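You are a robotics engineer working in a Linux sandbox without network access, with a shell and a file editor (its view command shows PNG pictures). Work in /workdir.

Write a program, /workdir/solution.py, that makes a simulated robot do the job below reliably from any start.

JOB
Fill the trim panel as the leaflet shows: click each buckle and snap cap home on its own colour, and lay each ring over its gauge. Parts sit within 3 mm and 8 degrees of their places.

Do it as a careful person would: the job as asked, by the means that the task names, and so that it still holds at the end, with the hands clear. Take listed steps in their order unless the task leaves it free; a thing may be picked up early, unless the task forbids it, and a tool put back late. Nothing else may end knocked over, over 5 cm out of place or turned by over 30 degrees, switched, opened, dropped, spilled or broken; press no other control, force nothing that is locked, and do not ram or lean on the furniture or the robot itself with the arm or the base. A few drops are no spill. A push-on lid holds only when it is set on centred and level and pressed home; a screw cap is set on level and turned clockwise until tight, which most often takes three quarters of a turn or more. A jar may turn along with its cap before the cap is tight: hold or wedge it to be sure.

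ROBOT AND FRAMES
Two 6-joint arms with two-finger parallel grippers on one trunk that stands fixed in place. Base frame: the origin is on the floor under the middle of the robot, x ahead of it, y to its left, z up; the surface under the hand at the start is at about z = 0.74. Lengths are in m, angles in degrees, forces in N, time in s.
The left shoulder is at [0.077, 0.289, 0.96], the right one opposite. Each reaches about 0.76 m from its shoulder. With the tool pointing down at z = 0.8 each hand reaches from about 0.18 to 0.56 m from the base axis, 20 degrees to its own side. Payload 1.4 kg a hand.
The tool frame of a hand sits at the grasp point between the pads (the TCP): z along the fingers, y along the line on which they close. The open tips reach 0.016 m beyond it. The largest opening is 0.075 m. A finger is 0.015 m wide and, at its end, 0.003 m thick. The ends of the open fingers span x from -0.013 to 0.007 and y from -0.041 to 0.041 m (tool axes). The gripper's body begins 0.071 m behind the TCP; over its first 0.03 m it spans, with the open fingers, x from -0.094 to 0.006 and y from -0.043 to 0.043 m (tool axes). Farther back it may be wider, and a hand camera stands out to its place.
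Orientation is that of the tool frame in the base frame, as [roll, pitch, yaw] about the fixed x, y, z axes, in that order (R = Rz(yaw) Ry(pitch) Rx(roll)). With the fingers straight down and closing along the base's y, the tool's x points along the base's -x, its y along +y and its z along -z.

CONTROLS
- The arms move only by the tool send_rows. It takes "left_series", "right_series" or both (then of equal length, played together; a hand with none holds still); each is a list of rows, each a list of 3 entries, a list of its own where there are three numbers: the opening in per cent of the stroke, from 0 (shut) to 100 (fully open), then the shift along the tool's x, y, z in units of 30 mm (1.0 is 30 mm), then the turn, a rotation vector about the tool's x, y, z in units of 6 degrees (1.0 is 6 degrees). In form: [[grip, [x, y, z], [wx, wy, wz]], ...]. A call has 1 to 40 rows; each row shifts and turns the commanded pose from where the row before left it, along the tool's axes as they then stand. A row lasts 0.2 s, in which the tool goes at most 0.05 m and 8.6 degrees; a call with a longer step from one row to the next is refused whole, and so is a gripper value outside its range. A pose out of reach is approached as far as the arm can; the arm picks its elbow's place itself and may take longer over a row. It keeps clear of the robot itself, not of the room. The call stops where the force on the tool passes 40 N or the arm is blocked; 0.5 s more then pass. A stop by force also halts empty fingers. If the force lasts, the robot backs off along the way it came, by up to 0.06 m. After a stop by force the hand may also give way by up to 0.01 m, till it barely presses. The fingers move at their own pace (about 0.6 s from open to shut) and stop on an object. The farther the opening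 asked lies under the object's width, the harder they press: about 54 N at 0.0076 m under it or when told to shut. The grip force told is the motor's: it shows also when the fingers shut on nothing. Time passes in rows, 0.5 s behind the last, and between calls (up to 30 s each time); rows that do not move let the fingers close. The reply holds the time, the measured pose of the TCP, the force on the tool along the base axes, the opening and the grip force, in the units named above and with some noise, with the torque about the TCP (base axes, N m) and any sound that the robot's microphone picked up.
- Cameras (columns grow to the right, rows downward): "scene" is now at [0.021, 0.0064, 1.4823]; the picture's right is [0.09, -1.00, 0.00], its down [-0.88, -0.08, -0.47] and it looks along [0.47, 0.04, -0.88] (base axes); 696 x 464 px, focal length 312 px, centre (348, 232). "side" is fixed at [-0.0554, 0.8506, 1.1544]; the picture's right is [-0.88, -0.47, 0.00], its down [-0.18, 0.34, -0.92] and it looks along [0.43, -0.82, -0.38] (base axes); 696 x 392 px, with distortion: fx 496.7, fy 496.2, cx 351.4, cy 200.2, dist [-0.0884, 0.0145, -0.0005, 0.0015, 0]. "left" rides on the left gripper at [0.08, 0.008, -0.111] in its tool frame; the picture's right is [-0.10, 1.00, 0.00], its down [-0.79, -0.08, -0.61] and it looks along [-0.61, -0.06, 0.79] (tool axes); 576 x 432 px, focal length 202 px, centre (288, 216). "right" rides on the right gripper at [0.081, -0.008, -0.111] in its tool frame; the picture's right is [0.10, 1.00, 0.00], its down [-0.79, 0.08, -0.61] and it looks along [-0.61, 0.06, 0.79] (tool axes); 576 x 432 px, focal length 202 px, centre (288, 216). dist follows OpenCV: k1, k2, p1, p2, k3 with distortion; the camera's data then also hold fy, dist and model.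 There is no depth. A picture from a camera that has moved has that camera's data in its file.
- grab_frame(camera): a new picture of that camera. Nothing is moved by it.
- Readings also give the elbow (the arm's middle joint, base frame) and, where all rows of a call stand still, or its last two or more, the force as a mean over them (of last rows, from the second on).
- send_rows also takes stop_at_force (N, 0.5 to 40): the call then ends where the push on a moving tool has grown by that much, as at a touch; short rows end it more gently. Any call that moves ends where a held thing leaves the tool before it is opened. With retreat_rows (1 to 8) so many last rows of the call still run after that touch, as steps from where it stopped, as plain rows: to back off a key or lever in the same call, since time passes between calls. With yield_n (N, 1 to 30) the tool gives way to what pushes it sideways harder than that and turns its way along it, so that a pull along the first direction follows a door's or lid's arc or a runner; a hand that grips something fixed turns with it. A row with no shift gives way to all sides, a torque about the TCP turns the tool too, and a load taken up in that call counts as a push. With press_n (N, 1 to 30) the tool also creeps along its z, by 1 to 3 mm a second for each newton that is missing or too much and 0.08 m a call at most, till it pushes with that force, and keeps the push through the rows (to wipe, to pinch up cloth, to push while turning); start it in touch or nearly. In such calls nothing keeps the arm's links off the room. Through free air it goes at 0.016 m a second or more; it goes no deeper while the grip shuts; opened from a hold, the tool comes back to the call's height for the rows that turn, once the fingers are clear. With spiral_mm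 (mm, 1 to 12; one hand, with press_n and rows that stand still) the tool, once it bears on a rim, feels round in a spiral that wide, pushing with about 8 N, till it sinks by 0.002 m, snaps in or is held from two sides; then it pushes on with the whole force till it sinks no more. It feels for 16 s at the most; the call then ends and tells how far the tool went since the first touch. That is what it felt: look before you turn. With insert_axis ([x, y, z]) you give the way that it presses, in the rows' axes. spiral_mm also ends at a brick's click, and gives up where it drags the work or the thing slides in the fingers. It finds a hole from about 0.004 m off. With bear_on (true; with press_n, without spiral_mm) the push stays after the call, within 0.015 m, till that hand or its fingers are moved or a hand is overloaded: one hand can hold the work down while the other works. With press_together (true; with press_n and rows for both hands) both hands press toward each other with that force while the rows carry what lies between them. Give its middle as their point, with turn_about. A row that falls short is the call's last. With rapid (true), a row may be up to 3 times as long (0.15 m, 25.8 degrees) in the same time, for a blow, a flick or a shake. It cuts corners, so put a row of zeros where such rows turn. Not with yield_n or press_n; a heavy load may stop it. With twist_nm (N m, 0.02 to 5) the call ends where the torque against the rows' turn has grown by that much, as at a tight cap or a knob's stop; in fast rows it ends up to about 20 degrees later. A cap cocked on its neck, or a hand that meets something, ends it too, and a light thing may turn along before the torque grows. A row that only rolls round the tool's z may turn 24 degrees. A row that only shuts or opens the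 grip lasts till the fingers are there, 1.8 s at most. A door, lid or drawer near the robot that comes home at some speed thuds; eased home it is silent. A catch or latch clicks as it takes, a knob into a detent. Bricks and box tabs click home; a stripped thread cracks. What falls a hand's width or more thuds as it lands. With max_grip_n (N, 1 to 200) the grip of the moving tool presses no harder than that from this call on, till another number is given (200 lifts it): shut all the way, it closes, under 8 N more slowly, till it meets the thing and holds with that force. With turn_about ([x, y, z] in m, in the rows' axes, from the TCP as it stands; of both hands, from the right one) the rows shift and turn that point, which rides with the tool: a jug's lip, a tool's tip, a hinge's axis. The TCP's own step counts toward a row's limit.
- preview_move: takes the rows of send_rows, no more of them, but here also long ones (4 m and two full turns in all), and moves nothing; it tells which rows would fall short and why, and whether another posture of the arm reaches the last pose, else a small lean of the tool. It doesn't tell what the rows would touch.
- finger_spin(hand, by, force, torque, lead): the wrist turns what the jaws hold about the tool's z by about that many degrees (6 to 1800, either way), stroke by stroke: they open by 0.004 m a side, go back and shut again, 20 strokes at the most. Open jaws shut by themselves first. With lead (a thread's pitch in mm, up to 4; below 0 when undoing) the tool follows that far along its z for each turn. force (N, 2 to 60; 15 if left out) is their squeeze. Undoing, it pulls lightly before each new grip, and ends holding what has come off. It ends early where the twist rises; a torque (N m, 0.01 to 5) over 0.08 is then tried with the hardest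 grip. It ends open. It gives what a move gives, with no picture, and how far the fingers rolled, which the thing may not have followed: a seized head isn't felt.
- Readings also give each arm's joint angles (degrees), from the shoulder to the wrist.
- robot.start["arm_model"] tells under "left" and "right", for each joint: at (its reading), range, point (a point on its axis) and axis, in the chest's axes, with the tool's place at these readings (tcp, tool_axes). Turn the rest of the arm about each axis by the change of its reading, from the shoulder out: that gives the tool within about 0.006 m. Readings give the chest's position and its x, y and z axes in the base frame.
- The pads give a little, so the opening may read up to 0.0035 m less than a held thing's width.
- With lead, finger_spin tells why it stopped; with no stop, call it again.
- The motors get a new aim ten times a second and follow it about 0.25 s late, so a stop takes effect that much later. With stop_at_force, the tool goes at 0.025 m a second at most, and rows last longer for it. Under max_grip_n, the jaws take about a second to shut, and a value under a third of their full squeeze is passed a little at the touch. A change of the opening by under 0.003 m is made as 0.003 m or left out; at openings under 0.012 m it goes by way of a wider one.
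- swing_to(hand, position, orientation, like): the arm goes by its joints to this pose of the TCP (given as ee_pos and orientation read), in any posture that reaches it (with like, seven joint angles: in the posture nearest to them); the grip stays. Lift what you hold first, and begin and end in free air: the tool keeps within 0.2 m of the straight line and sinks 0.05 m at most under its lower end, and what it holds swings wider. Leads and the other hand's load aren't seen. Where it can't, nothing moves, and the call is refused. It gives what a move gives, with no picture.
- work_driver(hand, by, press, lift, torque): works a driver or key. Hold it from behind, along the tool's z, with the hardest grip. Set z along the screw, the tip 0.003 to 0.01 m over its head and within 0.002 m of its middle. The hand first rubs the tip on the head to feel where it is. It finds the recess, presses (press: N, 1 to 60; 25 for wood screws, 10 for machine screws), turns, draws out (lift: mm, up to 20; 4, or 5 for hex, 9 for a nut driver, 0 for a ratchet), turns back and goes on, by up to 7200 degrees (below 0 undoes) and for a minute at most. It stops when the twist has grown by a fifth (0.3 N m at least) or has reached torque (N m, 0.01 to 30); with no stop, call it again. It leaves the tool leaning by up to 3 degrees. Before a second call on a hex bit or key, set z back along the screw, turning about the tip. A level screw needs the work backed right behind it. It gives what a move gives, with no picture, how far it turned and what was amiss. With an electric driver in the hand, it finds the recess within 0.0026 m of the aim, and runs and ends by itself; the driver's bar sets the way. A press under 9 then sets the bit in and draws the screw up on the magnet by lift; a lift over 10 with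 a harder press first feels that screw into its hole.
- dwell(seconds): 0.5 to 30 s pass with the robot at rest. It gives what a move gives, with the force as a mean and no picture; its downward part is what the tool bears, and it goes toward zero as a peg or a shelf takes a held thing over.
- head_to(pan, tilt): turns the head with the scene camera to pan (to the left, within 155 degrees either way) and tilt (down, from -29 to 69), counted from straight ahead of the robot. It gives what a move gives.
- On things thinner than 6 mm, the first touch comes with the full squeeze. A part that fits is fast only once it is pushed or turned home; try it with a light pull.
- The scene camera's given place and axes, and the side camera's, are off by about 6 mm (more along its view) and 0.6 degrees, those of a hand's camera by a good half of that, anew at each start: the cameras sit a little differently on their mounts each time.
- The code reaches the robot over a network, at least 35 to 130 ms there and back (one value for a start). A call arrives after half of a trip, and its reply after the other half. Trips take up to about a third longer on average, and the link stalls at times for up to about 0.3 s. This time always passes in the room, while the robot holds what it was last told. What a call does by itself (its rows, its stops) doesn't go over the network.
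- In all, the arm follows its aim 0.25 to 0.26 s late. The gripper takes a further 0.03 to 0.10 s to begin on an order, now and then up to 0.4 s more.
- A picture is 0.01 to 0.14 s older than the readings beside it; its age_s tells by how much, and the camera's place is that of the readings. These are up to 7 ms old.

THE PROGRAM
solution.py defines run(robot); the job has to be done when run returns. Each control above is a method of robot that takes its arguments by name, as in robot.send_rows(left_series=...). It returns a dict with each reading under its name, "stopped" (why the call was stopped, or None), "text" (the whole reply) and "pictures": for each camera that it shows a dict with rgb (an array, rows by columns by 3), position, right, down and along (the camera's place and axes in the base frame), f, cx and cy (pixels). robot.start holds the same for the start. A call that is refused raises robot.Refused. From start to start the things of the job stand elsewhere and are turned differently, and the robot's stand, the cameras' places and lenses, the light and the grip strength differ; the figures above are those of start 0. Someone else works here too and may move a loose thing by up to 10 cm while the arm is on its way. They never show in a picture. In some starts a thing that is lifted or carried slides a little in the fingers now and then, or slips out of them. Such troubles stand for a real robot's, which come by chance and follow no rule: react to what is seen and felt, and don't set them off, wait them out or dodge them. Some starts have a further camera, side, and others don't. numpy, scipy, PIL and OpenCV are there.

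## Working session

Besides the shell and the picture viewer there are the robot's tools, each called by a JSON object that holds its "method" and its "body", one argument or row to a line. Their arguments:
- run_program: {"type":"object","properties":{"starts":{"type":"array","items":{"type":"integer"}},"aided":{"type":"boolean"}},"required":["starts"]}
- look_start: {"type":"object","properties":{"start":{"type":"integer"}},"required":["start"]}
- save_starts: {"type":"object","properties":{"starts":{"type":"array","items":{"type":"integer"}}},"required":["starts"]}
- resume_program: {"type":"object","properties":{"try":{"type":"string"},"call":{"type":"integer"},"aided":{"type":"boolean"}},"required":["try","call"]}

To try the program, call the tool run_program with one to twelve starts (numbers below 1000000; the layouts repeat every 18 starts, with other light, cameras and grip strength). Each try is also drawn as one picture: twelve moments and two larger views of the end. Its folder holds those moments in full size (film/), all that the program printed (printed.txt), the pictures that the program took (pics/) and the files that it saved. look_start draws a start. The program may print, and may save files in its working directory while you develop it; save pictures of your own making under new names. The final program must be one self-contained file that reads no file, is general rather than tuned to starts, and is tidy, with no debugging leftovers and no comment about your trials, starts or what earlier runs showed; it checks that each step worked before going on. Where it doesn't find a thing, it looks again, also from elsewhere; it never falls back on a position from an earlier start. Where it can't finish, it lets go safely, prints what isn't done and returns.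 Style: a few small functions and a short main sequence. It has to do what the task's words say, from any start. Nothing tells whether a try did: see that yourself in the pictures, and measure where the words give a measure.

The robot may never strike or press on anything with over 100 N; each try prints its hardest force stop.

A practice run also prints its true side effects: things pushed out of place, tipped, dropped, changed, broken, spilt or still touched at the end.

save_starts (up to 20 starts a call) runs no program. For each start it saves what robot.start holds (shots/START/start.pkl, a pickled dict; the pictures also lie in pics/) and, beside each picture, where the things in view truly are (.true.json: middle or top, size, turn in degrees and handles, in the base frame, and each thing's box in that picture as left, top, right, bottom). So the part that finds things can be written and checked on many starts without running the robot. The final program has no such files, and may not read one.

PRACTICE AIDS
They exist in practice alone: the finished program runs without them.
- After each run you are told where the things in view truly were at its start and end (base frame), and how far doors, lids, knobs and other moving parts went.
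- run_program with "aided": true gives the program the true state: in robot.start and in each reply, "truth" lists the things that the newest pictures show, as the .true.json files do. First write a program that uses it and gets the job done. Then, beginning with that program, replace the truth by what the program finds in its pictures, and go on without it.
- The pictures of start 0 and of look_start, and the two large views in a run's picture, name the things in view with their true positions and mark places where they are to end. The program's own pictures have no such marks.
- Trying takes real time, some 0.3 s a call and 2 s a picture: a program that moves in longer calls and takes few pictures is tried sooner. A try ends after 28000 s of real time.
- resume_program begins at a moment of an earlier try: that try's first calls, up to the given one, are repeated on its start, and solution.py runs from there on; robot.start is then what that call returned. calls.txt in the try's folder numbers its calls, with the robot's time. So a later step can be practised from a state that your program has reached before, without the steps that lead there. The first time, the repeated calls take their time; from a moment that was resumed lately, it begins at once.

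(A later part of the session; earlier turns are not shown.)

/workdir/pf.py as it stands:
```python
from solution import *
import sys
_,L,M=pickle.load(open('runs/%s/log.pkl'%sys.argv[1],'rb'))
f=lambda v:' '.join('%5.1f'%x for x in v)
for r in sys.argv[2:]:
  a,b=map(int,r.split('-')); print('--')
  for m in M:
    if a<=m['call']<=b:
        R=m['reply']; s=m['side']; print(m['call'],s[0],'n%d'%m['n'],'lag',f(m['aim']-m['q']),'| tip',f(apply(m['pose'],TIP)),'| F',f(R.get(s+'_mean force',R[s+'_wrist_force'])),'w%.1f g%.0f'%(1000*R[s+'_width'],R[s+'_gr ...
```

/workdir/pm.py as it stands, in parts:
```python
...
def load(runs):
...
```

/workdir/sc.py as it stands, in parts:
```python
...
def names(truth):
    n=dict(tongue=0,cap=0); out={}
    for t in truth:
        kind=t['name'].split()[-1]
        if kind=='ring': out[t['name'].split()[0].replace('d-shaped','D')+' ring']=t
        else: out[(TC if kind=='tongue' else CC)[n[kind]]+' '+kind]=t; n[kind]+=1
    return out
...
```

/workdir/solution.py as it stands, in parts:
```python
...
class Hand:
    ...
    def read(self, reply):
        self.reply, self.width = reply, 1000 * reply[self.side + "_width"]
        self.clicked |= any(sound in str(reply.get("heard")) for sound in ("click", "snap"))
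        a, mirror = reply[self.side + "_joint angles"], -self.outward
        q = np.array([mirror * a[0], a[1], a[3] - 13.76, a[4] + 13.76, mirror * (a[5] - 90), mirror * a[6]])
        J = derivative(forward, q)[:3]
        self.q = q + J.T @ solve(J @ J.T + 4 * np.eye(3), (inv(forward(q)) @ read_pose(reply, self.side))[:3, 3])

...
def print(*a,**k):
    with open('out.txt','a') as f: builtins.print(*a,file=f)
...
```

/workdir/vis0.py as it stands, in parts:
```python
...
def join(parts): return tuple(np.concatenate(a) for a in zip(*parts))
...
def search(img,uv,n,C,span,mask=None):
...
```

{"method": "run_program", "body": {
  "starts": [120,122,124,125,126,129,130,131],
  "aided": true
}}

```text
start 120: the program ran to its end; ended at 2399 s after 1530 calls; force stops 0; side effects: none; picture: runs/051_start120/film.png
truly, at the start (base frame, m): round ring middle [0.408, -0.298, 0.757], turned -92.0 degrees; d-shaped ring middle [0.329, -0.207, 0.757], turned -92.0 degrees; square ring middle [0.494, -0.213, 0.757], turned -92.0 degrees; triangle ring middle [0.33, -0.295, 0.757], turned -92.0 degrees; oval ring middle [0.411, -0.21, 0.757], turned -92.0 degrees; buckle tongue middle [0.389, 0.395, 0.746], turned -81.0 degrees; buckle tongue middle [0.279, 0.328, 0.746], turned -97.0 degrees; buckle tongue middle [0.475, 0.323, 0.746], turned -98.0 degrees; buckle tongue middle [0.581, 0.348, 0.746], turned -122.0 degrees; buckle tongue middle [0.309, 0.458, 0.746], turned -62.0 degrees; buckle tongue middle [0.397, 0.335, 0.746], turned -93.0 degrees; snap cap middle [0.303, 0.135, 0.745], turned -114.0 degrees; snap cap middle [0.503, 0.506, 0.745], turned 118.0 degrees; snap cap middle [0.406, -0.392, 0.745], turned 173.0 degrees;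 snap cap middle [0.274, 0.264, 0.745], turned -30.0 degrees; snap cap middle [0.402, 0.289, 0.745], turned 29.0 degrees
truly, at the end (base frame, m): 
Not done: green buckle, yellow cap, red cap, round ring

start 122: the program ran to its end; ended at 3474 s after 2208 calls; force stops 1, the hardest at 40 N; side effects: none; picture: runs/051_start122/film.png
truly, at the start (base frame, m): round ring middle [0.46, -0.358, 0.757], turned -72.0 degrees; d-shaped ring middle [0.354, -0.3, 0.757], turned -72.0 degrees; square ring middle [0.511, -0.248, 0.757], turned -72.0 degrees; triangle ring middle [0.386, -0.382, 0.757], turned -72.0 degrees; oval ring middle [0.432, -0.274, 0.757], turned -72.0 degrees; buckle tongue middle [0.457, 0.448, 0.746], turned -88.0 degrees; buckle tongue middle [0.355, 0.341, 0.746], turned -121.0 degrees; buckle tongue middle [0.615, 0.321, 0.746], turned -79.0 degrees; buckle tongue middle [0.441, 0.391, 0.746], turned -85.0 degrees; buckle tongue middle [0.335, 0.45, 0.746], turned -65.0 degrees; buckle tongue middle [0.435, 0.313, 0.746], turned -78.0 degrees; snap cap middle [0.338, 0.073, 0.745], turned -88.0 degrees; snap cap middle [0.536, 0.322, 0.745], turned 94.0 degrees; snap cap middle [0.327, -0.028, 0.745], turned 3.0 degrees; snap cap middle [0.33, 0.143, 0.745], turned -153.0 degrees; snap cap middle [0.681, 0.078, 0.745], turned 97.0 degrees
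truly, at the end (base frame, m): round ring middle [0.336, -0.089, 0.768], turned -61.0 degrees; d-shaped ring middle [0.241, -0.059, 0.745], turned -79.0 degrees; square ring middle [0.435, 0.011, 0.781], turned 41.0 degrees; triangle ring middle [0.569, -0.027, 0.751], turned 31.0 degrees; oval ring middle [0.572, -0.11, 0.751], turned -89.0 degrees; buckle tongue middle [0.412, 0.215, 0.754], turned -90.0 degrees; buckle tongue middle [0.412, 0.149, 0.754], turned -90.0 degrees; buckle tongue middle [0.412, 0.083, 0.754], turned -90.0 degrees; buckle tongue middle [0.412, 0.017, 0.754], turned -90.0 degrees; buckle tongue middle [0.411, -0.049, 0.754], turned -90.0 degrees; buckle tongue middle [0.412, -0.115, 0.754], turned -90.0 degrees; snap cap middle [0.513, 0.215, 0.756], turned -99.0 degrees; snap cap middle [0.334, 0.154, 0.745], turned -9.0 degrees; snap cap middle [0.513, 0.083, 0.756], turned -133.0 degrees; snap cap middle [0.513, 0.017, 0.756], turned -149.0 degrees; snap cap middle [0.513, -0.049, 0.756], turned 174.0 degrees
Not done: green cap, white cap, round ring, D ring

start 124: the program ran to its end; ended at 3937 s after 2489 calls; force stops 0; side effects: tb triangle on the floor; picture: runs/051_start124/film.png
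truly, at the start (base frame, m): round ring middle [0.572, -0.318, 0.757], turned -92.0 degrees; d-shaped ring middle [0.492, -0.227, 0.757], turned -92.0 degrees; square ring middle [0.658, -0.232, 0.757], turned -92.0 degrees; triangle ring middle [0.493, -0.315, 0.757], turned -92.0 degrees; oval ring middle [0.575, -0.23, 0.757], turned -92.0 degrees; buckle tongue middle [0.513, 0.469, 0.746], turned -96.0 degrees; buckle tongue middle [0.383, 0.381, 0.746], turned -85.0 degrees; buckle tongue middle [0.685, 0.396, 0.746], turned -87.0 degrees; buckle tongue middle [0.613, 0.46, 0.746], turned -115.0 degrees; buckle tongue middle [0.394, 0.499, 0.746], turned -60.0 degrees; buckle tongue middle [0.528, 0.396, 0.746], turned -85.0 degrees; snap cap middle [0.376, -0.011, 0.745], turned -126.0 degrees; snap cap middle [0.364, 0.294, 0.745], turned -102.0 degrees; snap cap middle [0.406, -0.118, 0.745], turned -164.0 degrees; snap cap middle [0.373, 0.099, 0.745], turned -86.0 degrees; snap cap middle [0.39, 0.193, 0.745], turned -25.0 degrees
truly, at the end (base frame, m): round ring middle [0.347, -0.014, 0.75], turned -78.0 degrees; d-shaped ring middle [0.622, 0.179, 0.751], turned -93.0 degrees; square ring middle [0.416, 0.117, 0.748], turned 1.0 degrees; triangle ring middle [0.473, 0.518, 0.003], turned 169.0 degrees; oval ring middle [0.382, 0.11, 0.746], turned -44.0 degrees; buckle tongue middle [0.462, 0.265, 0.754], turned -90.0 degrees; buckle tongue middle [0.462, 0.199, 0.754], turned -90.0 degrees; buckle tongue middle [0.462, 0.133, 0.754], turned -90.0 degrees; buckle tongue middle [0.462, 0.067, 0.754], turned -90.0 degrees; buckle tongue middle [0.462, 0.001, 0.754], turned -90.0 degrees; buckle tongue middle [0.462, -0.065, 0.754], turned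 90.0 degrees; snap cap middle [0.563, 0.265, 0.756], turned 92.0 degrees; snap cap middle [0.563, 0.199, 0.756], turned -117.0 degrees; snap cap middle [0.563, 0.133, 0.756], turned -178.0 degrees; snap cap middle [0.553, 0.053, 0.756], turned -86.0 degrees; snap cap middle [0.378, -0.13, 0.745], turned 97.0 degrees
Not done: black cap, blue cap, white cap, round ring, triangle ring, oval ring

start 125: the program ran to its end; ended at 3108 s after 1927 calls; force stops 0; side effects: none; picture: runs/051_start125/film.png
truly, at the start (base frame, m): round ring middle [0.482, -0.375, 0.757], turned -76.0 degrees; d-shaped ring middle [0.381, -0.309, 0.757], turned -76.0 degrees; square ring middle [0.541, -0.27, 0.757], turned -76.0 degrees; triangle ring middle [0.405, -0.394, 0.757], turned -76.0 degrees; oval ring middle [0.461, -0.29, 0.757], turned -76.0 degrees; buckle tongue middle [0.463, 0.416, 0.746], turned -86.0 degrees; buckle tongue middle [0.364, 0.348, 0.746], turned -84.0 degrees; buckle tongue middle [0.544, 0.339, 0.746], turned -88.0 degrees; buckle tongue middle [0.65, 0.353, 0.746], turned -118.0 degrees; buckle tongue middle [0.355, 0.41, 0.746], turned -95.0 degrees; buckle tongue middle [0.445, 0.32, 0.746], turned -100.0 degrees; snap cap middle [0.314, 0.177, 0.745], turned -99.0 degrees; snap cap middle [0.389, 0.495, 0.745], turned 117.0 degrees; snap cap middle [0.303, -0.323, 0.745], turned -66.0 degrees; snap cap middle [0.343, 0.226, 0.745], turned 148.0 degrees; snap cap middle [0.333, 0.109, 0.745], turned 40.0 degrees
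truly, at the end (base frame, m): round ring middle [0.33, 0.291, 0.743], turned -47.0 degrees; d-shaped ring middle [0.424, -0.053, 0.763], turned -124.0 degrees; square ring middle [0.582, -0.243, 0.75], turned -89.0 degrees; triangle ring middle [0.599, -0.187, 0.743], turned -66.0 degrees; oval ring middle [0.571, -0.11, 0.751], turned -89.0 degrees; buckle tongue middle [0.412, 0.215, 0.754], turned -90.0 degrees; buckle tongue middle [0.412, 0.149, 0.754], turned 90.0 degrees; buckle tongue middle [0.412, 0.083, 0.754], turned -90.0 degrees; buckle tongue middle [0.412, 0.017, 0.754], turned -90.0 degrees; buckle tongue middle [0.412, -0.049, 0.754], turned -90.0 degrees; buckle tongue middle [0.412, -0.115, 0.754], turned -90.0 degrees; snap cap middle [0.513, 0.215, 0.756], turned -84.0 degrees; snap cap middle [0.333, 0.152, 0.745], turned -64.0 degrees; snap cap middle [0.513, 0.083, 0.756], turned 36.0 degrees; snap cap middle [0.513, 0.017, 0.756], turned 133.0 degrees; snap cap middle [0.336, 0.079, 0.75], turned -119.0 degrees
Not done: green cap, blue cap, white cap, round ring, D ring

start 126: the program ran to its end; ended at 2472 s after 1390 calls; force stops 0; side effects: none; picture: runs/051_start126/film.png
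truly, at the start (base frame, m): round ring middle [0.421, -0.311, 0.757], turned -83.0 degrees; d-shaped ring middle [0.328, -0.234, 0.757], turned -83.0 degrees; square ring middle [0.492, -0.214, 0.757], turned -83.0 degrees; triangle ring middle [0.343, -0.321, 0.757], turned -83.0 degrees; oval ring middle [0.41, -0.224, 0.757], turned -83.0 degrees; buckle tongue middle [0.41, 0.45, 0.746], turned -113.0 degrees; buckle tongue middle [0.313, 0.313, 0.746], turned -83.0 degrees; buckle tongue middle [0.557, 0.334, 0.746], turned -100.0 degrees; buckle tongue middle [0.479, 0.321, 0.746], turned -66.0 degrees; buckle tongue middle [0.317, 0.404, 0.746], turned -71.0 degrees; buckle tongue middle [0.39, 0.312, 0.746], turned -82.0 degrees; snap cap middle [0.276, 0.076, 0.745], turned -66.0 degrees; snap cap middle [0.281, -0.132, 0.745], turned 90.0 degrees; snap cap middle [0.425, -0.396, 0.745], turned 27.0 degrees; snap cap middle [0.283, 0.128, 0.745], turned 146.0 degrees; snap cap middle [0.314, 0.016, 0.745], turned 164.0 degrees
truly, at the end (base frame, m): round ring middle [0.476, 0.079, 0.758], turned -34.0 degrees; d-shaped ring middle [0.327, -0.069, 0.755], turned -129.0 degrees; square ring middle [0.521, 0.05, 0.751], turned -91.0 degrees; triangle ring middle [0.526, -0.03, 0.751], turned -89.0 degrees; oval ring middle [0.522, -0.109, 0.751], turned -90.0 degrees; buckle tongue middle [0.362, 0.215, 0.754], turned -90.0 degrees; buckle tongue middle [0.637, -0.036, 0.746], turned -169.0 degrees; buckle tongue middle [0.434, 0.259, 0.759], turned -110.0 degrees; buckle tongue middle [0.362, 0.017, 0.754], turned -90.0 degrees; buckle tongue middle [0.362, -0.049, 0.754], turned -90.0 degrees; buckle tongue middle [0.324, -0.133, 0.753], turned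 -20.0 degrees; snap cap middle [0.463, 0.215, 0.756], turned -25.0 degrees; snap cap middle [0.291, -0.136, 0.745], turned -25.0 degrees; snap cap middle [0.463, 0.083, 0.756], turned 102.0 degrees; snap cap middle [0.463, 0.017, 0.756], turned 176.0 degrees; snap cap middle [0.342, 0.024, 0.765], turned 148.0 degrees
Not done: red buckle, white buckle, green cap, blue cap, round ring

start 129: the program ran to its end; ended at 5230 s after 3399 calls; force stops 0; side effects: none; picture: runs/051_start129/film.png
truly, at the start (base frame, m): round ring middle [0.499, -0.41, 0.757], turned -92.0 degrees; d-shaped ring middle [0.42, -0.319, 0.757], turned -92.0 degrees; square ring middle [0.585, -0.325, 0.757], turned -92.0 degrees; triangle ring middle [0.421, -0.407, 0.757], turned -92.0 degrees; oval ring middle [0.502, -0.322, 0.757], turned -92.0 degrees; buckle tongue middle [0.442, 0.36, 0.746], turned -52.0 degrees; buckle tongue middle [0.375, 0.29, 0.746], turned -92.0 degrees; buckle tongue middle [0.566, 0.269, 0.746], turned -100.0 degrees; buckle tongue middle [0.556, 0.343, 0.746], turned -94.0 degrees; buckle tongue middle [0.343, 0.408, 0.746], turned -95.0 degrees; buckle tongue middle [0.455, 0.272, 0.746], turned -92.0 degrees; snap cap middle [0.357, -0.262, 0.745], turned 11.0 degrees; snap cap middle [0.328, 0.211, 0.745], turned -46.0 degrees; snap cap middle [0.633, -0.218, 0.745], turned -22.0 degrees; snap cap middle [0.325, 0.029, 0.745], turned -31.0 degrees; snap cap middle [0.311, -0.088, 0.745], turned 24.0 degrees
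truly, at the end (base frame, m): 
Not done: black buckle, green cap, red cap, black cap, blue cap, white cap, round ring, D ring, oval ring

start 130: the program ran to its end; ended at 3450 s after 2215 calls; force stops 0; side effects: none; picture: runs/051_start130/film.png
truly, at the start (base frame, m): round ring middle [0.485, -0.324, 0.757], turned -78.0 degrees; d-shaped ring middle [0.386, -0.254, 0.757], turned -78.0 degrees; square ring middle [0.549, -0.221, 0.757], turned -78.0 degrees; triangle ring middle [0.408, -0.34, 0.757], turned -78.0 degrees; oval ring middle [0.467, -0.238, 0.757], turned -78.0 degrees; buckle tongue middle [0.457, 0.417, 0.746], turned -76.0 degrees; buckle tongue middle [0.358, 0.316, 0.746], turned -91.0 degrees; buckle tongue middle [0.608, 0.351, 0.746], turned -103.0 degrees; buckle tongue middle [0.541, 0.453, 0.746], turned -108.0 degrees; buckle tongue middle [0.359, 0.435, 0.746], turned -72.0 degrees; buckle tongue middle [0.522, 0.336, 0.746], turned -93.0 degrees; snap cap middle [0.328, 0.162, 0.745], turned 150.0 degrees; snap cap middle [0.448, 0.306, 0.745], turned 74.0 degrees; snap cap middle [0.307, -0.166, 0.745], turned 148.0 degrees; snap cap middle [0.337, 0.074, 0.745], turned 158.0 degrees; snap cap middle [0.323, 0.263, 0.745], turned -6.0 degrees
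truly, at the end (base frame, m): round ring middle [0.617, 0.063, 0.75], turned 56.0 degrees; d-shaped ring middle [0.454, -0.103, 0.763], turned -145.0 degrees; square ring middle [0.572, 0.049, 0.751], turned 0.0 degrees; triangle ring middle [0.577, -0.031, 0.751], turned -90.0 degrees; oval ring middle [0.572, -0.11, 0.751], turned -91.0 degrees; buckle tongue middle [0.474, 0.339, 0.758], turned -21.0 degrees; buckle tongue middle [0.412, 0.149, 0.754], turned -90.0 degrees; buckle tongue middle [0.412, 0.083, 0.754], turned -90.0 degrees; buckle tongue middle [0.412, 0.017, 0.754], turned 90.0 degrees; buckle tongue middle [0.412, -0.049, 0.754], turned -90.0 degrees; buckle tongue middle [0.412, -0.115, 0.754], turned -90.0 degrees; snap cap middle [0.43, 0.153, 0.765], turned 158.0 degrees; snap cap middle [0.513, 0.149, 0.756], turned 55.0 degrees; snap cap middle [0.513, 0.083, 0.756], turned -180.0 degrees; snap cap middle [0.382, 0.04, 0.758], turned -112.0 degrees; snap cap middle [0.334, -0.052, 0.745], turned -157.0 degrees
Not done: blue buckle, yellow cap, black cap, blue cap, round ring, D ring

start 131: the program ran to its end; ended at 3815 s after 2342 calls; force stops 0; side effects: none; picture: runs/051_start131/film.png
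truly, at the start (base frame, m): round ring middle [0.574, -0.466, 0.757], turned -84.0 degrees; d-shaped ring middle [0.483, -0.388, 0.757], turned -84.0 degrees; square ring middle [0.647, -0.37, 0.757], turned -84.0 degrees; triangle ring middle [0.496, -0.475, 0.757], turned -84.0 degrees; oval ring middle [0.565, -0.379, 0.757], turned -84.0 degrees; buckle tongue middle [0.488, 0.306, 0.746], turned -83.0 degrees; buckle tongue middle [0.395, 0.234, 0.746], turned -94.0 degrees; buckle tongue middle [0.598, 0.221, 0.746], turned -117.0 degrees; buckle tongue middle [0.562, 0.347, 0.746], turned -83.0 degrees; buckle tongue middle [0.407, 0.366, 0.746], turned -97.0 degrees; buckle tongue middle [0.504, 0.227, 0.746], turned -94.0 degrees; snap cap middle [0.396, -0.176, 0.745], turned -96.0 degrees; snap cap middle [0.422, 0.292, 0.745], turned -53.0 degrees; snap cap middle [0.705, -0.267, 0.745], turned -97.0 degrees; snap cap middle [0.366, 0.111, 0.745], turned 88.0 degrees; snap cap middle [0.365, 0.148, 0.745], turned 178.0 degrees
truly, at the end (base frame, m): round ring middle [0.474, -0.077, 0.767], turned -20.0 degrees; d-shaped ring middle [0.352, -0.146, 0.758], turned 57.0 degrees; square ring middle [0.623, -0.05, 0.751], turned -90.0 degrees; triangle ring middle [0.467, -0.159, 0.777], turned -24.0 degrees; oval ring middle [0.428, -0.049, 0.777], turned -31.0 degrees; buckle tongue middle [0.462, 0.115, 0.754], turned -90.0 degrees; buckle tongue middle [0.462, 0.049, 0.754], turned -90.0 degrees; buckle tongue middle [0.462, -0.017, 0.754], turned -90.0 degrees; buckle tongue middle [0.434, -0.055, 0.754], turned 39.0 degrees; buckle tongue middle [0.462, -0.149, 0.754], turned -90.0 degrees; buckle tongue middle [0.462, -0.215, 0.754], turned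 90.0 degrees; snap cap middle [0.563, 0.115, 0.756], turned -50.0 degrees; snap cap middle [0.563, 0.049, 0.756], turned -85.0 degrees; snap cap middle [0.563, -0.017, 0.756], turned -69.0 degrees; snap cap middle [0.479, 0.082, 0.758], turned 70.0 degrees; snap cap middle [0.493, 0.079, 0.758], turned 3.0 degrees
Not done: green buckle, black cap, blue cap, round ring, D ring, triangle ring, oval ring
```

```bash
cd /workdir; python pf.py 031_start37 868-881 | cut -c1-140;  python pf.py 031_start44 1022-1030 | cut -c1-140; python pf.py 030_start0 352-361 | cut -c1-140; python pf.py 038_start78 218-224 | cut -c1-140;
```

```text
--
868 r n7 lag  -0.0  -1.5  -0.2  -0.1  -0.1  -0.0 | tip -135.7 -133.1  35.3 | F   3.2   0.4  -2.4 w18.8 g51  
869 r n12 lag  -0.5   1.9  -2.1   1.8   0.4   0.6 | tip  28.9 -163.7  37.3 | F -10.3   0.3   0.4 w18.8 g51  
870 r n3 lag  -0.1   1.8  -1.5   1.2   0.0   0.0 | tip  20.4 -163.6  14.9 | F  -9.1  -0.1   0.3 w18.8 g51  
872 r n2 lag  -0.1   0.0  -0.3   0.2  -0.3   0.0 | tip  14.5 -165.5  15.4 | F  -0.3  -0.4  -0.7 w18.8 g51  
873 r n2 lag  -0.1   0.0  -0.3   0.2  -0.1  -0.0 | tip  14.4 -165.4  15.4 | F  -0.1  -0.3  -1.1 w18.8 g51  
874 r n2 lag  -0.1   0.0  -0.3   0.2  -0.0   0.0 | tip  14.4 -165.7  15.4 | F  -2.8  -0.3  -0.9 w18.8 g51  
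875 r n2 lag  -0.1  -0.0  -0.2   0.0   0.0  -0.0 | tip  14.2 -165.5  15.3 | F  -2.2  -1.3  -0.5 w18.8 g51  
876 r n2 lag  -0.0  -0.0  -0.3   0.0  -0.0   0.0 | tip  13.6 -166.1  15.1 | F  -5.5  -0.2   0.3 w18.8 g51  
877 r n2 lag  -0.1   0.0  -0.3  -0.0   0.3  -0.0 | tip  13.6 -165.0  15.4 | F  -5.2  -0.9  -1.2 w18.8 g51  
879 r n2 lag  -0.1   0.3  -0.2   0.1   0.0  -0.0 | tip  19.9 -164.8  16.8 | F   0.1   1.2   0.3 w0.0 g39 row 3 (ri 
881 r n1 lag   0.0  -0.0  -0.2  -0.0  -0.0   0.0 | tip  21.4 -164.8  18.9 | F   1.7   1.2   0.3 w0.0 g39  
--
1022 r n2 lag  -0.1  -0.0  -0.3   0.0  -0.0   0.0 | tip -160.0 -13.8   2.6 | F  -0.9  -1.1  -0.4 w54.6 g0  
1023 r n1 lag  -0.0   1.0  -0.2  -0.2  -0.1  -0.0 | tip -164.2 -16.6  -7.5 | F  -3.5  -2.6   5.9 w54.6 g0  
1024 r n1 lag   0.0   1.0  -0.3  -0.1  -0.2   0.1 | tip -164.2 -17.1  -7.9 | F  -2.7  -1.5   3.9 w39.7 g51  
1025 r n5 lag   0.0  -1.6  -0.4   0.2   0.1  -0.1 | tip -148.1  -7.8  33.9 | F   0.9  -0.3  -4.2 w39.7 g51  
1026 r n27 lag  -0.5  19.1 -41.0  20.7   1.2   0.8 | tip  65.7  -2.9  11.8 | F  -1.7   0.7  -1.9 w39.7 g51  
1027 r n20 lag  -0.2  23.4 -41.0  29.0   0.8  -0.1 | tip  95.8  11.5  51.8 | F  -6.8  -2.9   4.3 w39.7 g51  
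1029 r n18 lag   3.0 -18.2  29.8 -12.4  -6.2  -5.6 | tip -48.6  27.7  31.0 | F  -3.9  -2.0  -0.1 w0.0 g40 row 13 (r 
1030 r n1 lag   0.1  -0.0  -0.0  -0.0  -0.0   0.0 | tip -48.2  27.3  31.3 | F  -1.7  -0.6  -0.3 w0.0 g40  
--
352 l n6 lag  -0.1  -7.5  -1.0   0.9  -0.1  -0.0 | tip -103.8 163.4   3.9 | F  15.7  -4.6 -35.8 w35.0 g54  
354 l n3 lag  -1.1  -7.7  -3.5   8.9   1.4  -0.9 | tip -105.7 164.1   1.8 | F   0.6   1.4  -5.1 w35.0 g54 row 4 (le 
355 l n6 lag  -0.0  -7.6  -1.0   1.0   0.0  -0.0 | tip -103.7 163.8   4.0 | F  15.5  -5.8 -35.4 w35.0 g54  
357 l n2 lag  -1.1  -7.3  -4.2   9.8   1.6  -0.9 | tip -105.7 164.0   2.2 | F   0.0  -1.2  -4.1 w35.0 g54 row 3 (le 
358 l n6 lag  -0.0  -7.6  -0.7   0.5  -0.1   0.1 | tip -103.8 163.5   4.3 | F  16.2  -4.1 -35.6 w35.0 g54  
360 l n11 lag  20.2   1.1 -10.9   3.2 -12.6  10.1 | tip -82.8 191.8   9.2 | F  -1.1  -3.9   1.8 w0.0 g40 row 9 (le 
361 l n1 lag   0.8  -0.1  -0.7  -0.4  -1.2   0.8 | tip -86.7 184.8   9.7 | F   0.2   0.3   0.9 w0.0 g40  
--
219 l n5 lag   0.0   1.3  -0.3  -0.0  -0.0   0.0 | tip -179.7  37.3  -6.6 | F  -2.5   2.4   3.0 w60.5 g0  
220 l n2 lag   0.0   1.8  -0.3  -0.0  -0.0   0.0 | tip -179.9  37.2  -6.9 | F  -3.4   3.4   6.7 w60.5 g0  
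221 l n2 lag  -0.0   1.9  -0.3  -0.0   0.0  -0.0 | tip -179.5  37.5  -6.8 | F  -2.9   3.0   6.5 w60.5 g0  
222 l n1 lag   0.0   1.8  -0.3   0.3  -0.3   0.0 | tip -179.5  36.6  -7.0 | F  -2.8   2.5   5.3 w45.8 g57  
223 l n5 lag  -0.0  -2.6  -0.3   0.1   0.0   0.1 | tip -168.1  26.5  27.4 | F   0.0  -0.7   0.0 w0.0 g44 row 5 (le 
224 l n1 lag  -0.0  -0.1  -0.3   0.0  -0.1  -0.0 | tip -168.0  26.5  27.4 | F  -2.6   2.4   0.0 w0.0 g43  
```

```bash
cd /workdir && cat > dr.py <<'EOF'
import sys,glob,re,pickle
from solution import *
import builtins
for d in sorted(glob.glob('runs/%s_start*'%sys.argv[1]),key=lambda d:int(d.split('start')[1])):
    t=open(d+'/out.txt').read(); bl=t.split('== ')[1:]; miss=t.strip().split('\n')[-1]
    _,L,M=pickle.load(open(d+'/log.pkl','rb'))
    calls=[int(b.split('\n')[0].split()[-1]) for b in bl]+[99999]; names=[' '.join(b.split()[:2]) for b in bl]
    for i,b in enumerate(bl):
        if 'DROPPED' not in b: continue
        at=re.search(r'DROPPED at \[(.*?)\]',b).group(1).split()
        codes=[]
        for n,bb in zip(names[i+1:],bl[i+1:]):
            if n==names[i]: codes.append('x' if 'locate False' in bb else 'D' if 'DRAG' in bb else 'p' if 'pick False' in bb else 'r' if ' final' not in bb else 'F' if 'put ' not in bb else 'v')
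        print(d[-3:],names[i],'at',[round(float(a)) for a in at],'H' if 'home True' in b else '',''.join(codes),'FAIL' if names[i] in miss else '')
EOF
python dr.py 051; python - <<'EOF'
import pickle
_,L,M=pickle.load(open('/workdir/runs/051_start120/log.pkl','rb'))
print(L[60]['pic']['truth'][0])
EOF
```

```text
120 red buckle at [-96, 108, 75]  F 
120 green buckle at [-112, -52, 78]  pxxxpx FAIL
120 yellow buckle at [-86, -138, 77]  F 
120 yellow cap at [-52, 93, 66]  vvvvvvv FAIL
120 red cap at [87, -169, 72]  xpxxpxx FAIL
120 round ring at [8, -8, 67]  xxxxxx FAIL
120 square ring at [101, -102, 65]  F 
120 triangle ring at [77, -128, 71] H  
122 blue buckle at [-105, 159, 76]  pF 
122 yellow buckle at [-30, 190, 56]  F 
122 yellow cap at [-72, 45, 63]  F 
122 green cap at [41, 118, 77]  vvvvvvv FAIL
122 red cap at [14, 7, 83]  ppppF 
122 black cap at [23, -32, 80]  ppxvxxF 
122 blue cap at [3, -137, 75]  rF 
122 square ring at [-7, -29, 66] H  
122 oval ring at [68, -174, 74]  F 
124 green buckle at [-9, 66, 68]  F 
124 yellow buckle at [-76, -114, 72]  pxxxrF 
124 yellow cap at [17, 107, 80]  rF 
124 black cap at [30, -38, 83]  pvxpppx FAIL
124 blue cap at [24, -93, 82]  vvvvvvv FAIL
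124 oval ring at [-80, -16, 60]  p FAIL
125 red buckle at [-98, 146, 73]  vF 
125 yellow cap at [1, 140, 77]  F 
125 green cap at [38, 117, 82]  vvvvvvv FAIL
125 blue cap at [-40, -6, 71]  ppppppp FAIL
125 white cap at [-17, -91, 75]  xxxxxxx FAIL
125 round ring at [-42, -122, 64]  xxxxpv FAIL
125 D ring at [12, -26, 67]  xxxxxx FAIL
125 square ring at [104, -211, 60] H  
125 triangle ring at [87, -99, 74]  xxxx 
125 oval ring at [80, -191, 70]  ppxpvF 
126 red buckle at [-94, 158, 69]  vxxxxDD FAIL
126 white buckle at [-44, 128, 68]  xxxxxx FAIL
126 yellow cap at [-36, 68, 70]  F 
126 green cap at [-36, -78, 66]  ppppppp FAIL
126 blue cap at [-79, -39, 65]  ppppppp FAIL
126 white cap at [-53, -70, 67]  F 
126 round ring at [78, 108, 75]  xxxxxx FAIL
126 D ring at [-37, -71, 62] H  
126 square ring at [98, -53, 69]  F 
129 red buckle at [-108, 84, 78]  xxxxvvF 
129 white buckle at [-8, 121, 64]  F 
129 black buckle at [-123, -116, 76]  xxxpvpx FAIL
129 yellow cap at [37, 160, 85]  F 
129 green cap at [18, 109, 81]  vvvvvvv FAIL
129 red cap at [45, 12, 76]  pvvvvvv FAIL
129 black cap at [-12, 4, 80]  ppvxxxp FAIL
129 blue cap at [-10, -73, 79]  xxxpppp FAIL
129 white cap at [-99, -126, 63]  vpvvvpp FAIL
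129 triangle ring at [87, -70, 76]  xxxx 
130 blue buckle at [-79, 192, 73]  pxxxxxx FAIL
130 red buckle at [-108, 212, 64]  F 
130 white buckle at [-60, 67, 72]  F 
130 green buckle at [-81, -17, 73]  xxxFF 
130 yellow cap at [-21, 124, 75]  xxDxxpp FAIL
130 red cap at [-87, -157, 65]  F 
130 black cap at [-36, -33, 74]  pppxpxp FAIL
130 blue cap at [-77, 172, 61]  vvvvvvv FAIL
130 round ring at [76, 78, 82]  xxxxxx FAIL
130 D ring at [34, -46, 70]  xxxxxx FAIL
130 square ring at [-48, -141, 65]  pF 
130 triangle ring at [78, -156, 67]  F 
131 green buckle at [-126, -49, 74]  xxxxxxx FAIL
131 black buckle at [-108, -92, 76]  vF 
131 yellow buckle at [-106, -139, 74]  rF 
131 black cap at [0, 19, 76]  pxvxppp FAIL
131 blue cap at [14, -40, 78]  ppppppp FAIL
131 white cap at [-80, 29, 58]  F 
{'name': 'round ring', 'centre': [0.408, -0.298, 0.757], 'size': [0.05, 0.05, 0.008], 'yaw': -92.0, 'tilt': 0, 'foot_top_z': [0.753, 0.761]}
```

```bash
cd /workdir && python - <<'EOF'
import glob,re,numpy as np
for d in sorted(glob.glob('runs/039_start*')+glob.glob('runs/048_start*')+glob.glob('runs/051_start*'),key=lambda d:int(d.split('start')[1])):
    t=open(d+'/out.txt').read(); big=[]; mv=[]; S=[]
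    for b in t.split('== ')[1:]:
        m=re.search(r'lined .*?slip \[(.*?)\]',b)
        if m:
            s=np.array(m.group(1).split(),float); S.append(s)
            if np.linalg.norm(s[:3])>2.6 or np.linalg.norm(s[3:])>3: big.append(b[:7]+str(s.tolist()))
        if re.search(r'pick False.*/0\n',b): mv.append(b[:9])
    S=np.array(S); n=int(d.split('start')[1]); print(n,n%18,'%.1f %.1f'%(np.linalg.norm(S[:,:3],axis=1).mean(),np.linalg.norm(S[:,3:],axis=1).mean()),mv[:2],*big[:3])
EOF
```

```text
90 0 0.9 0.7 []
91 1 0.9 0.7 [] yellow [2.6, 0.2, 0.8, -0.1, 0.8, 0.0]
92 2 0.7 0.5 []
93 3 0.9 0.9 ['red buckl']
94 4 0.9 0.8 []
95 5 0.6 0.7 ['red buckl']
96 6 1.1 1.3 ['red buckl'] triangl[-2.1, 0.5, -1.3, 0.0, 11.3, 0.8]
97 7 0.8 0.8 ['white cap']
98 8 0.9 1.1 [] D ring [-3.3, -0.3, -2.0, -0.2, -4.6, 0.2]
99 9 0.8 1.1 []
100 10 0.9 0.7 []
101 11 0.8 0.7 []
102 12 0.6 0.7 []
103 13 1.0 1.1 [] square [-0.1, -0.2, -0.7, -0.8, 6.0, -0.4]
104 14 1.6 1.0 [] white b[2.5, -0.0, 1.3, 0.1, -1.2, -0.8] white c[8.6, -0.1, 2.2, -0.0, 1.1, 0.0] D ring [-4.4, 0.1, -0.4, 0.2, -1.9, -0.7]
105 15 0.9 0.7 []
106 16 0.7 0.9 []
107 17 0.9 0.7 []
109 1 0.7 0.8 []
110 2 0.6 0.6 ['blue buck']
114 6 1.0 0.9 ['red buckl'] white b[2.0, -0.2, 1.7, 0.1, -1.4, -0.7]
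116 8 0.9 1.2 [] square [-0.1, -0.1, -1.9, -0.2, 7.7, 0.6]
117 9 0.7 0.8 []
119 11 0.8 0.6 []
120 12 0.5 0.5 []
122 14 0.6 0.4 [] green c[-3.3, -0.3, -0.6, 0.1, -0.5, 0.0] oval ri[-0.7, -0.1, 0.8, 0.5, 3.7, -1.2]
124 16 0.7 0.8 [] green b[2.3, 0.0, 2.1, 0.3, -2.4, -0.5] D ring [1.6, 1.2, 0.5, -0.7, -3.3, 4.7]
125 17 0.7 1.6 [] red buc[2.2, -0.5, 1.6, 0.2, -5.3, -1.0] oval ri[1.4, 0.0, 0.5, -0.7, -14.9, 6.4] round r[3.6, -0.1, 2.9, -0.1, -14.5, -0.0]
126 0 0.7 1.0 ['red cap c'] red buc[3.3, -0.6, 0.7, 0.2, 1.8, 0.5] square [2.1, 0.1, 2.4, 0.5, 11.5, 0.3]
129 3 0.9 0.6 [] red buc[2.4, 0.1, 0.3, 0.2, 3.2, -0.9] black b[-0.4, 0.7, -0.1, 0.6, -0.8, -3.5] red buc[4.0, -0.2, 4.9, -0.2, -1.1, 0.6]
130 4 0.5 0.8 ['white buc'] green b[1.3, -0.1, 2.1, 0.0, -5.5, -0.4] triangl[2.0, -0.2, -0.7, -1.1, 5.8, 1.1]
131 5 0.7 0.9 [] black b[0.0, 0.3, 1.7, 0.0, -6.1, -0.5]
```

```bash
cd /workdir && cat vp.py; python vp.py 048_start104 "[(100,11),(101,11),(102,11),(103,11),(104,11),(105,11)]" 4
```

```text
from solution import *
import sys
# vp.py RUN "[idx]" part-index [zoom]  : crop round last align (or whole picture if zoom=0)
_,L,M=pickle.load(open('runs/%s/log.pkl'%sys.argv[1],'rb')); parts=[*map(Tongue, SOCKETS), *map(Cap, STUDS), *map(Ring, GAUGES)]
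ims=[]; Z=int(sys.argv[3]) if len(sys.argv)>3 else 0
for it in eval(sys.argv[2]):
    i,p,k=(list(it)+[-1])[:3] if isinstance(it,tuple) else (it,None,-1)
    l=L[i]; im=l['pic']['rgb'][...,::-1].copy(); v=View(l['pic'],l['pose'])
    if Z and l['aligns']:
        T=l['aligns'][k][2]; c=v.pixels(T[:3,3]); h=int(180/Z); c=np.clip(c,h,np.array([576,432])-h).astype(int)
        a=cv2.resize(im[c[1]-h:c[1]+h,c[0]-h:c[0]+h],(360,360),interpolation=cv2.INTER_CUBIC); b=a.copy()
        if p is not None:
            for u in silhouette(v,parts[p].model,T)[1]: cv2.circle(b,tuple(np.round((u-c+h+.5)*180/h-.5).astype(int)),1,(255,0,255),-1)
        im=np.vstack([a,b])
    cv2.putText(im,str(i),(4,18),0,.6,(255,255,0),2); ims.append(im)
n=min(5 if Z else 3,len(ims)); ims+=[ims[0]*0]*(-len(ims)%n); cv2.imwrite('v/a.png',np.vstack([np.hstack(ims[i:i+n]) for i in range(0,len(ims),n)]))
```

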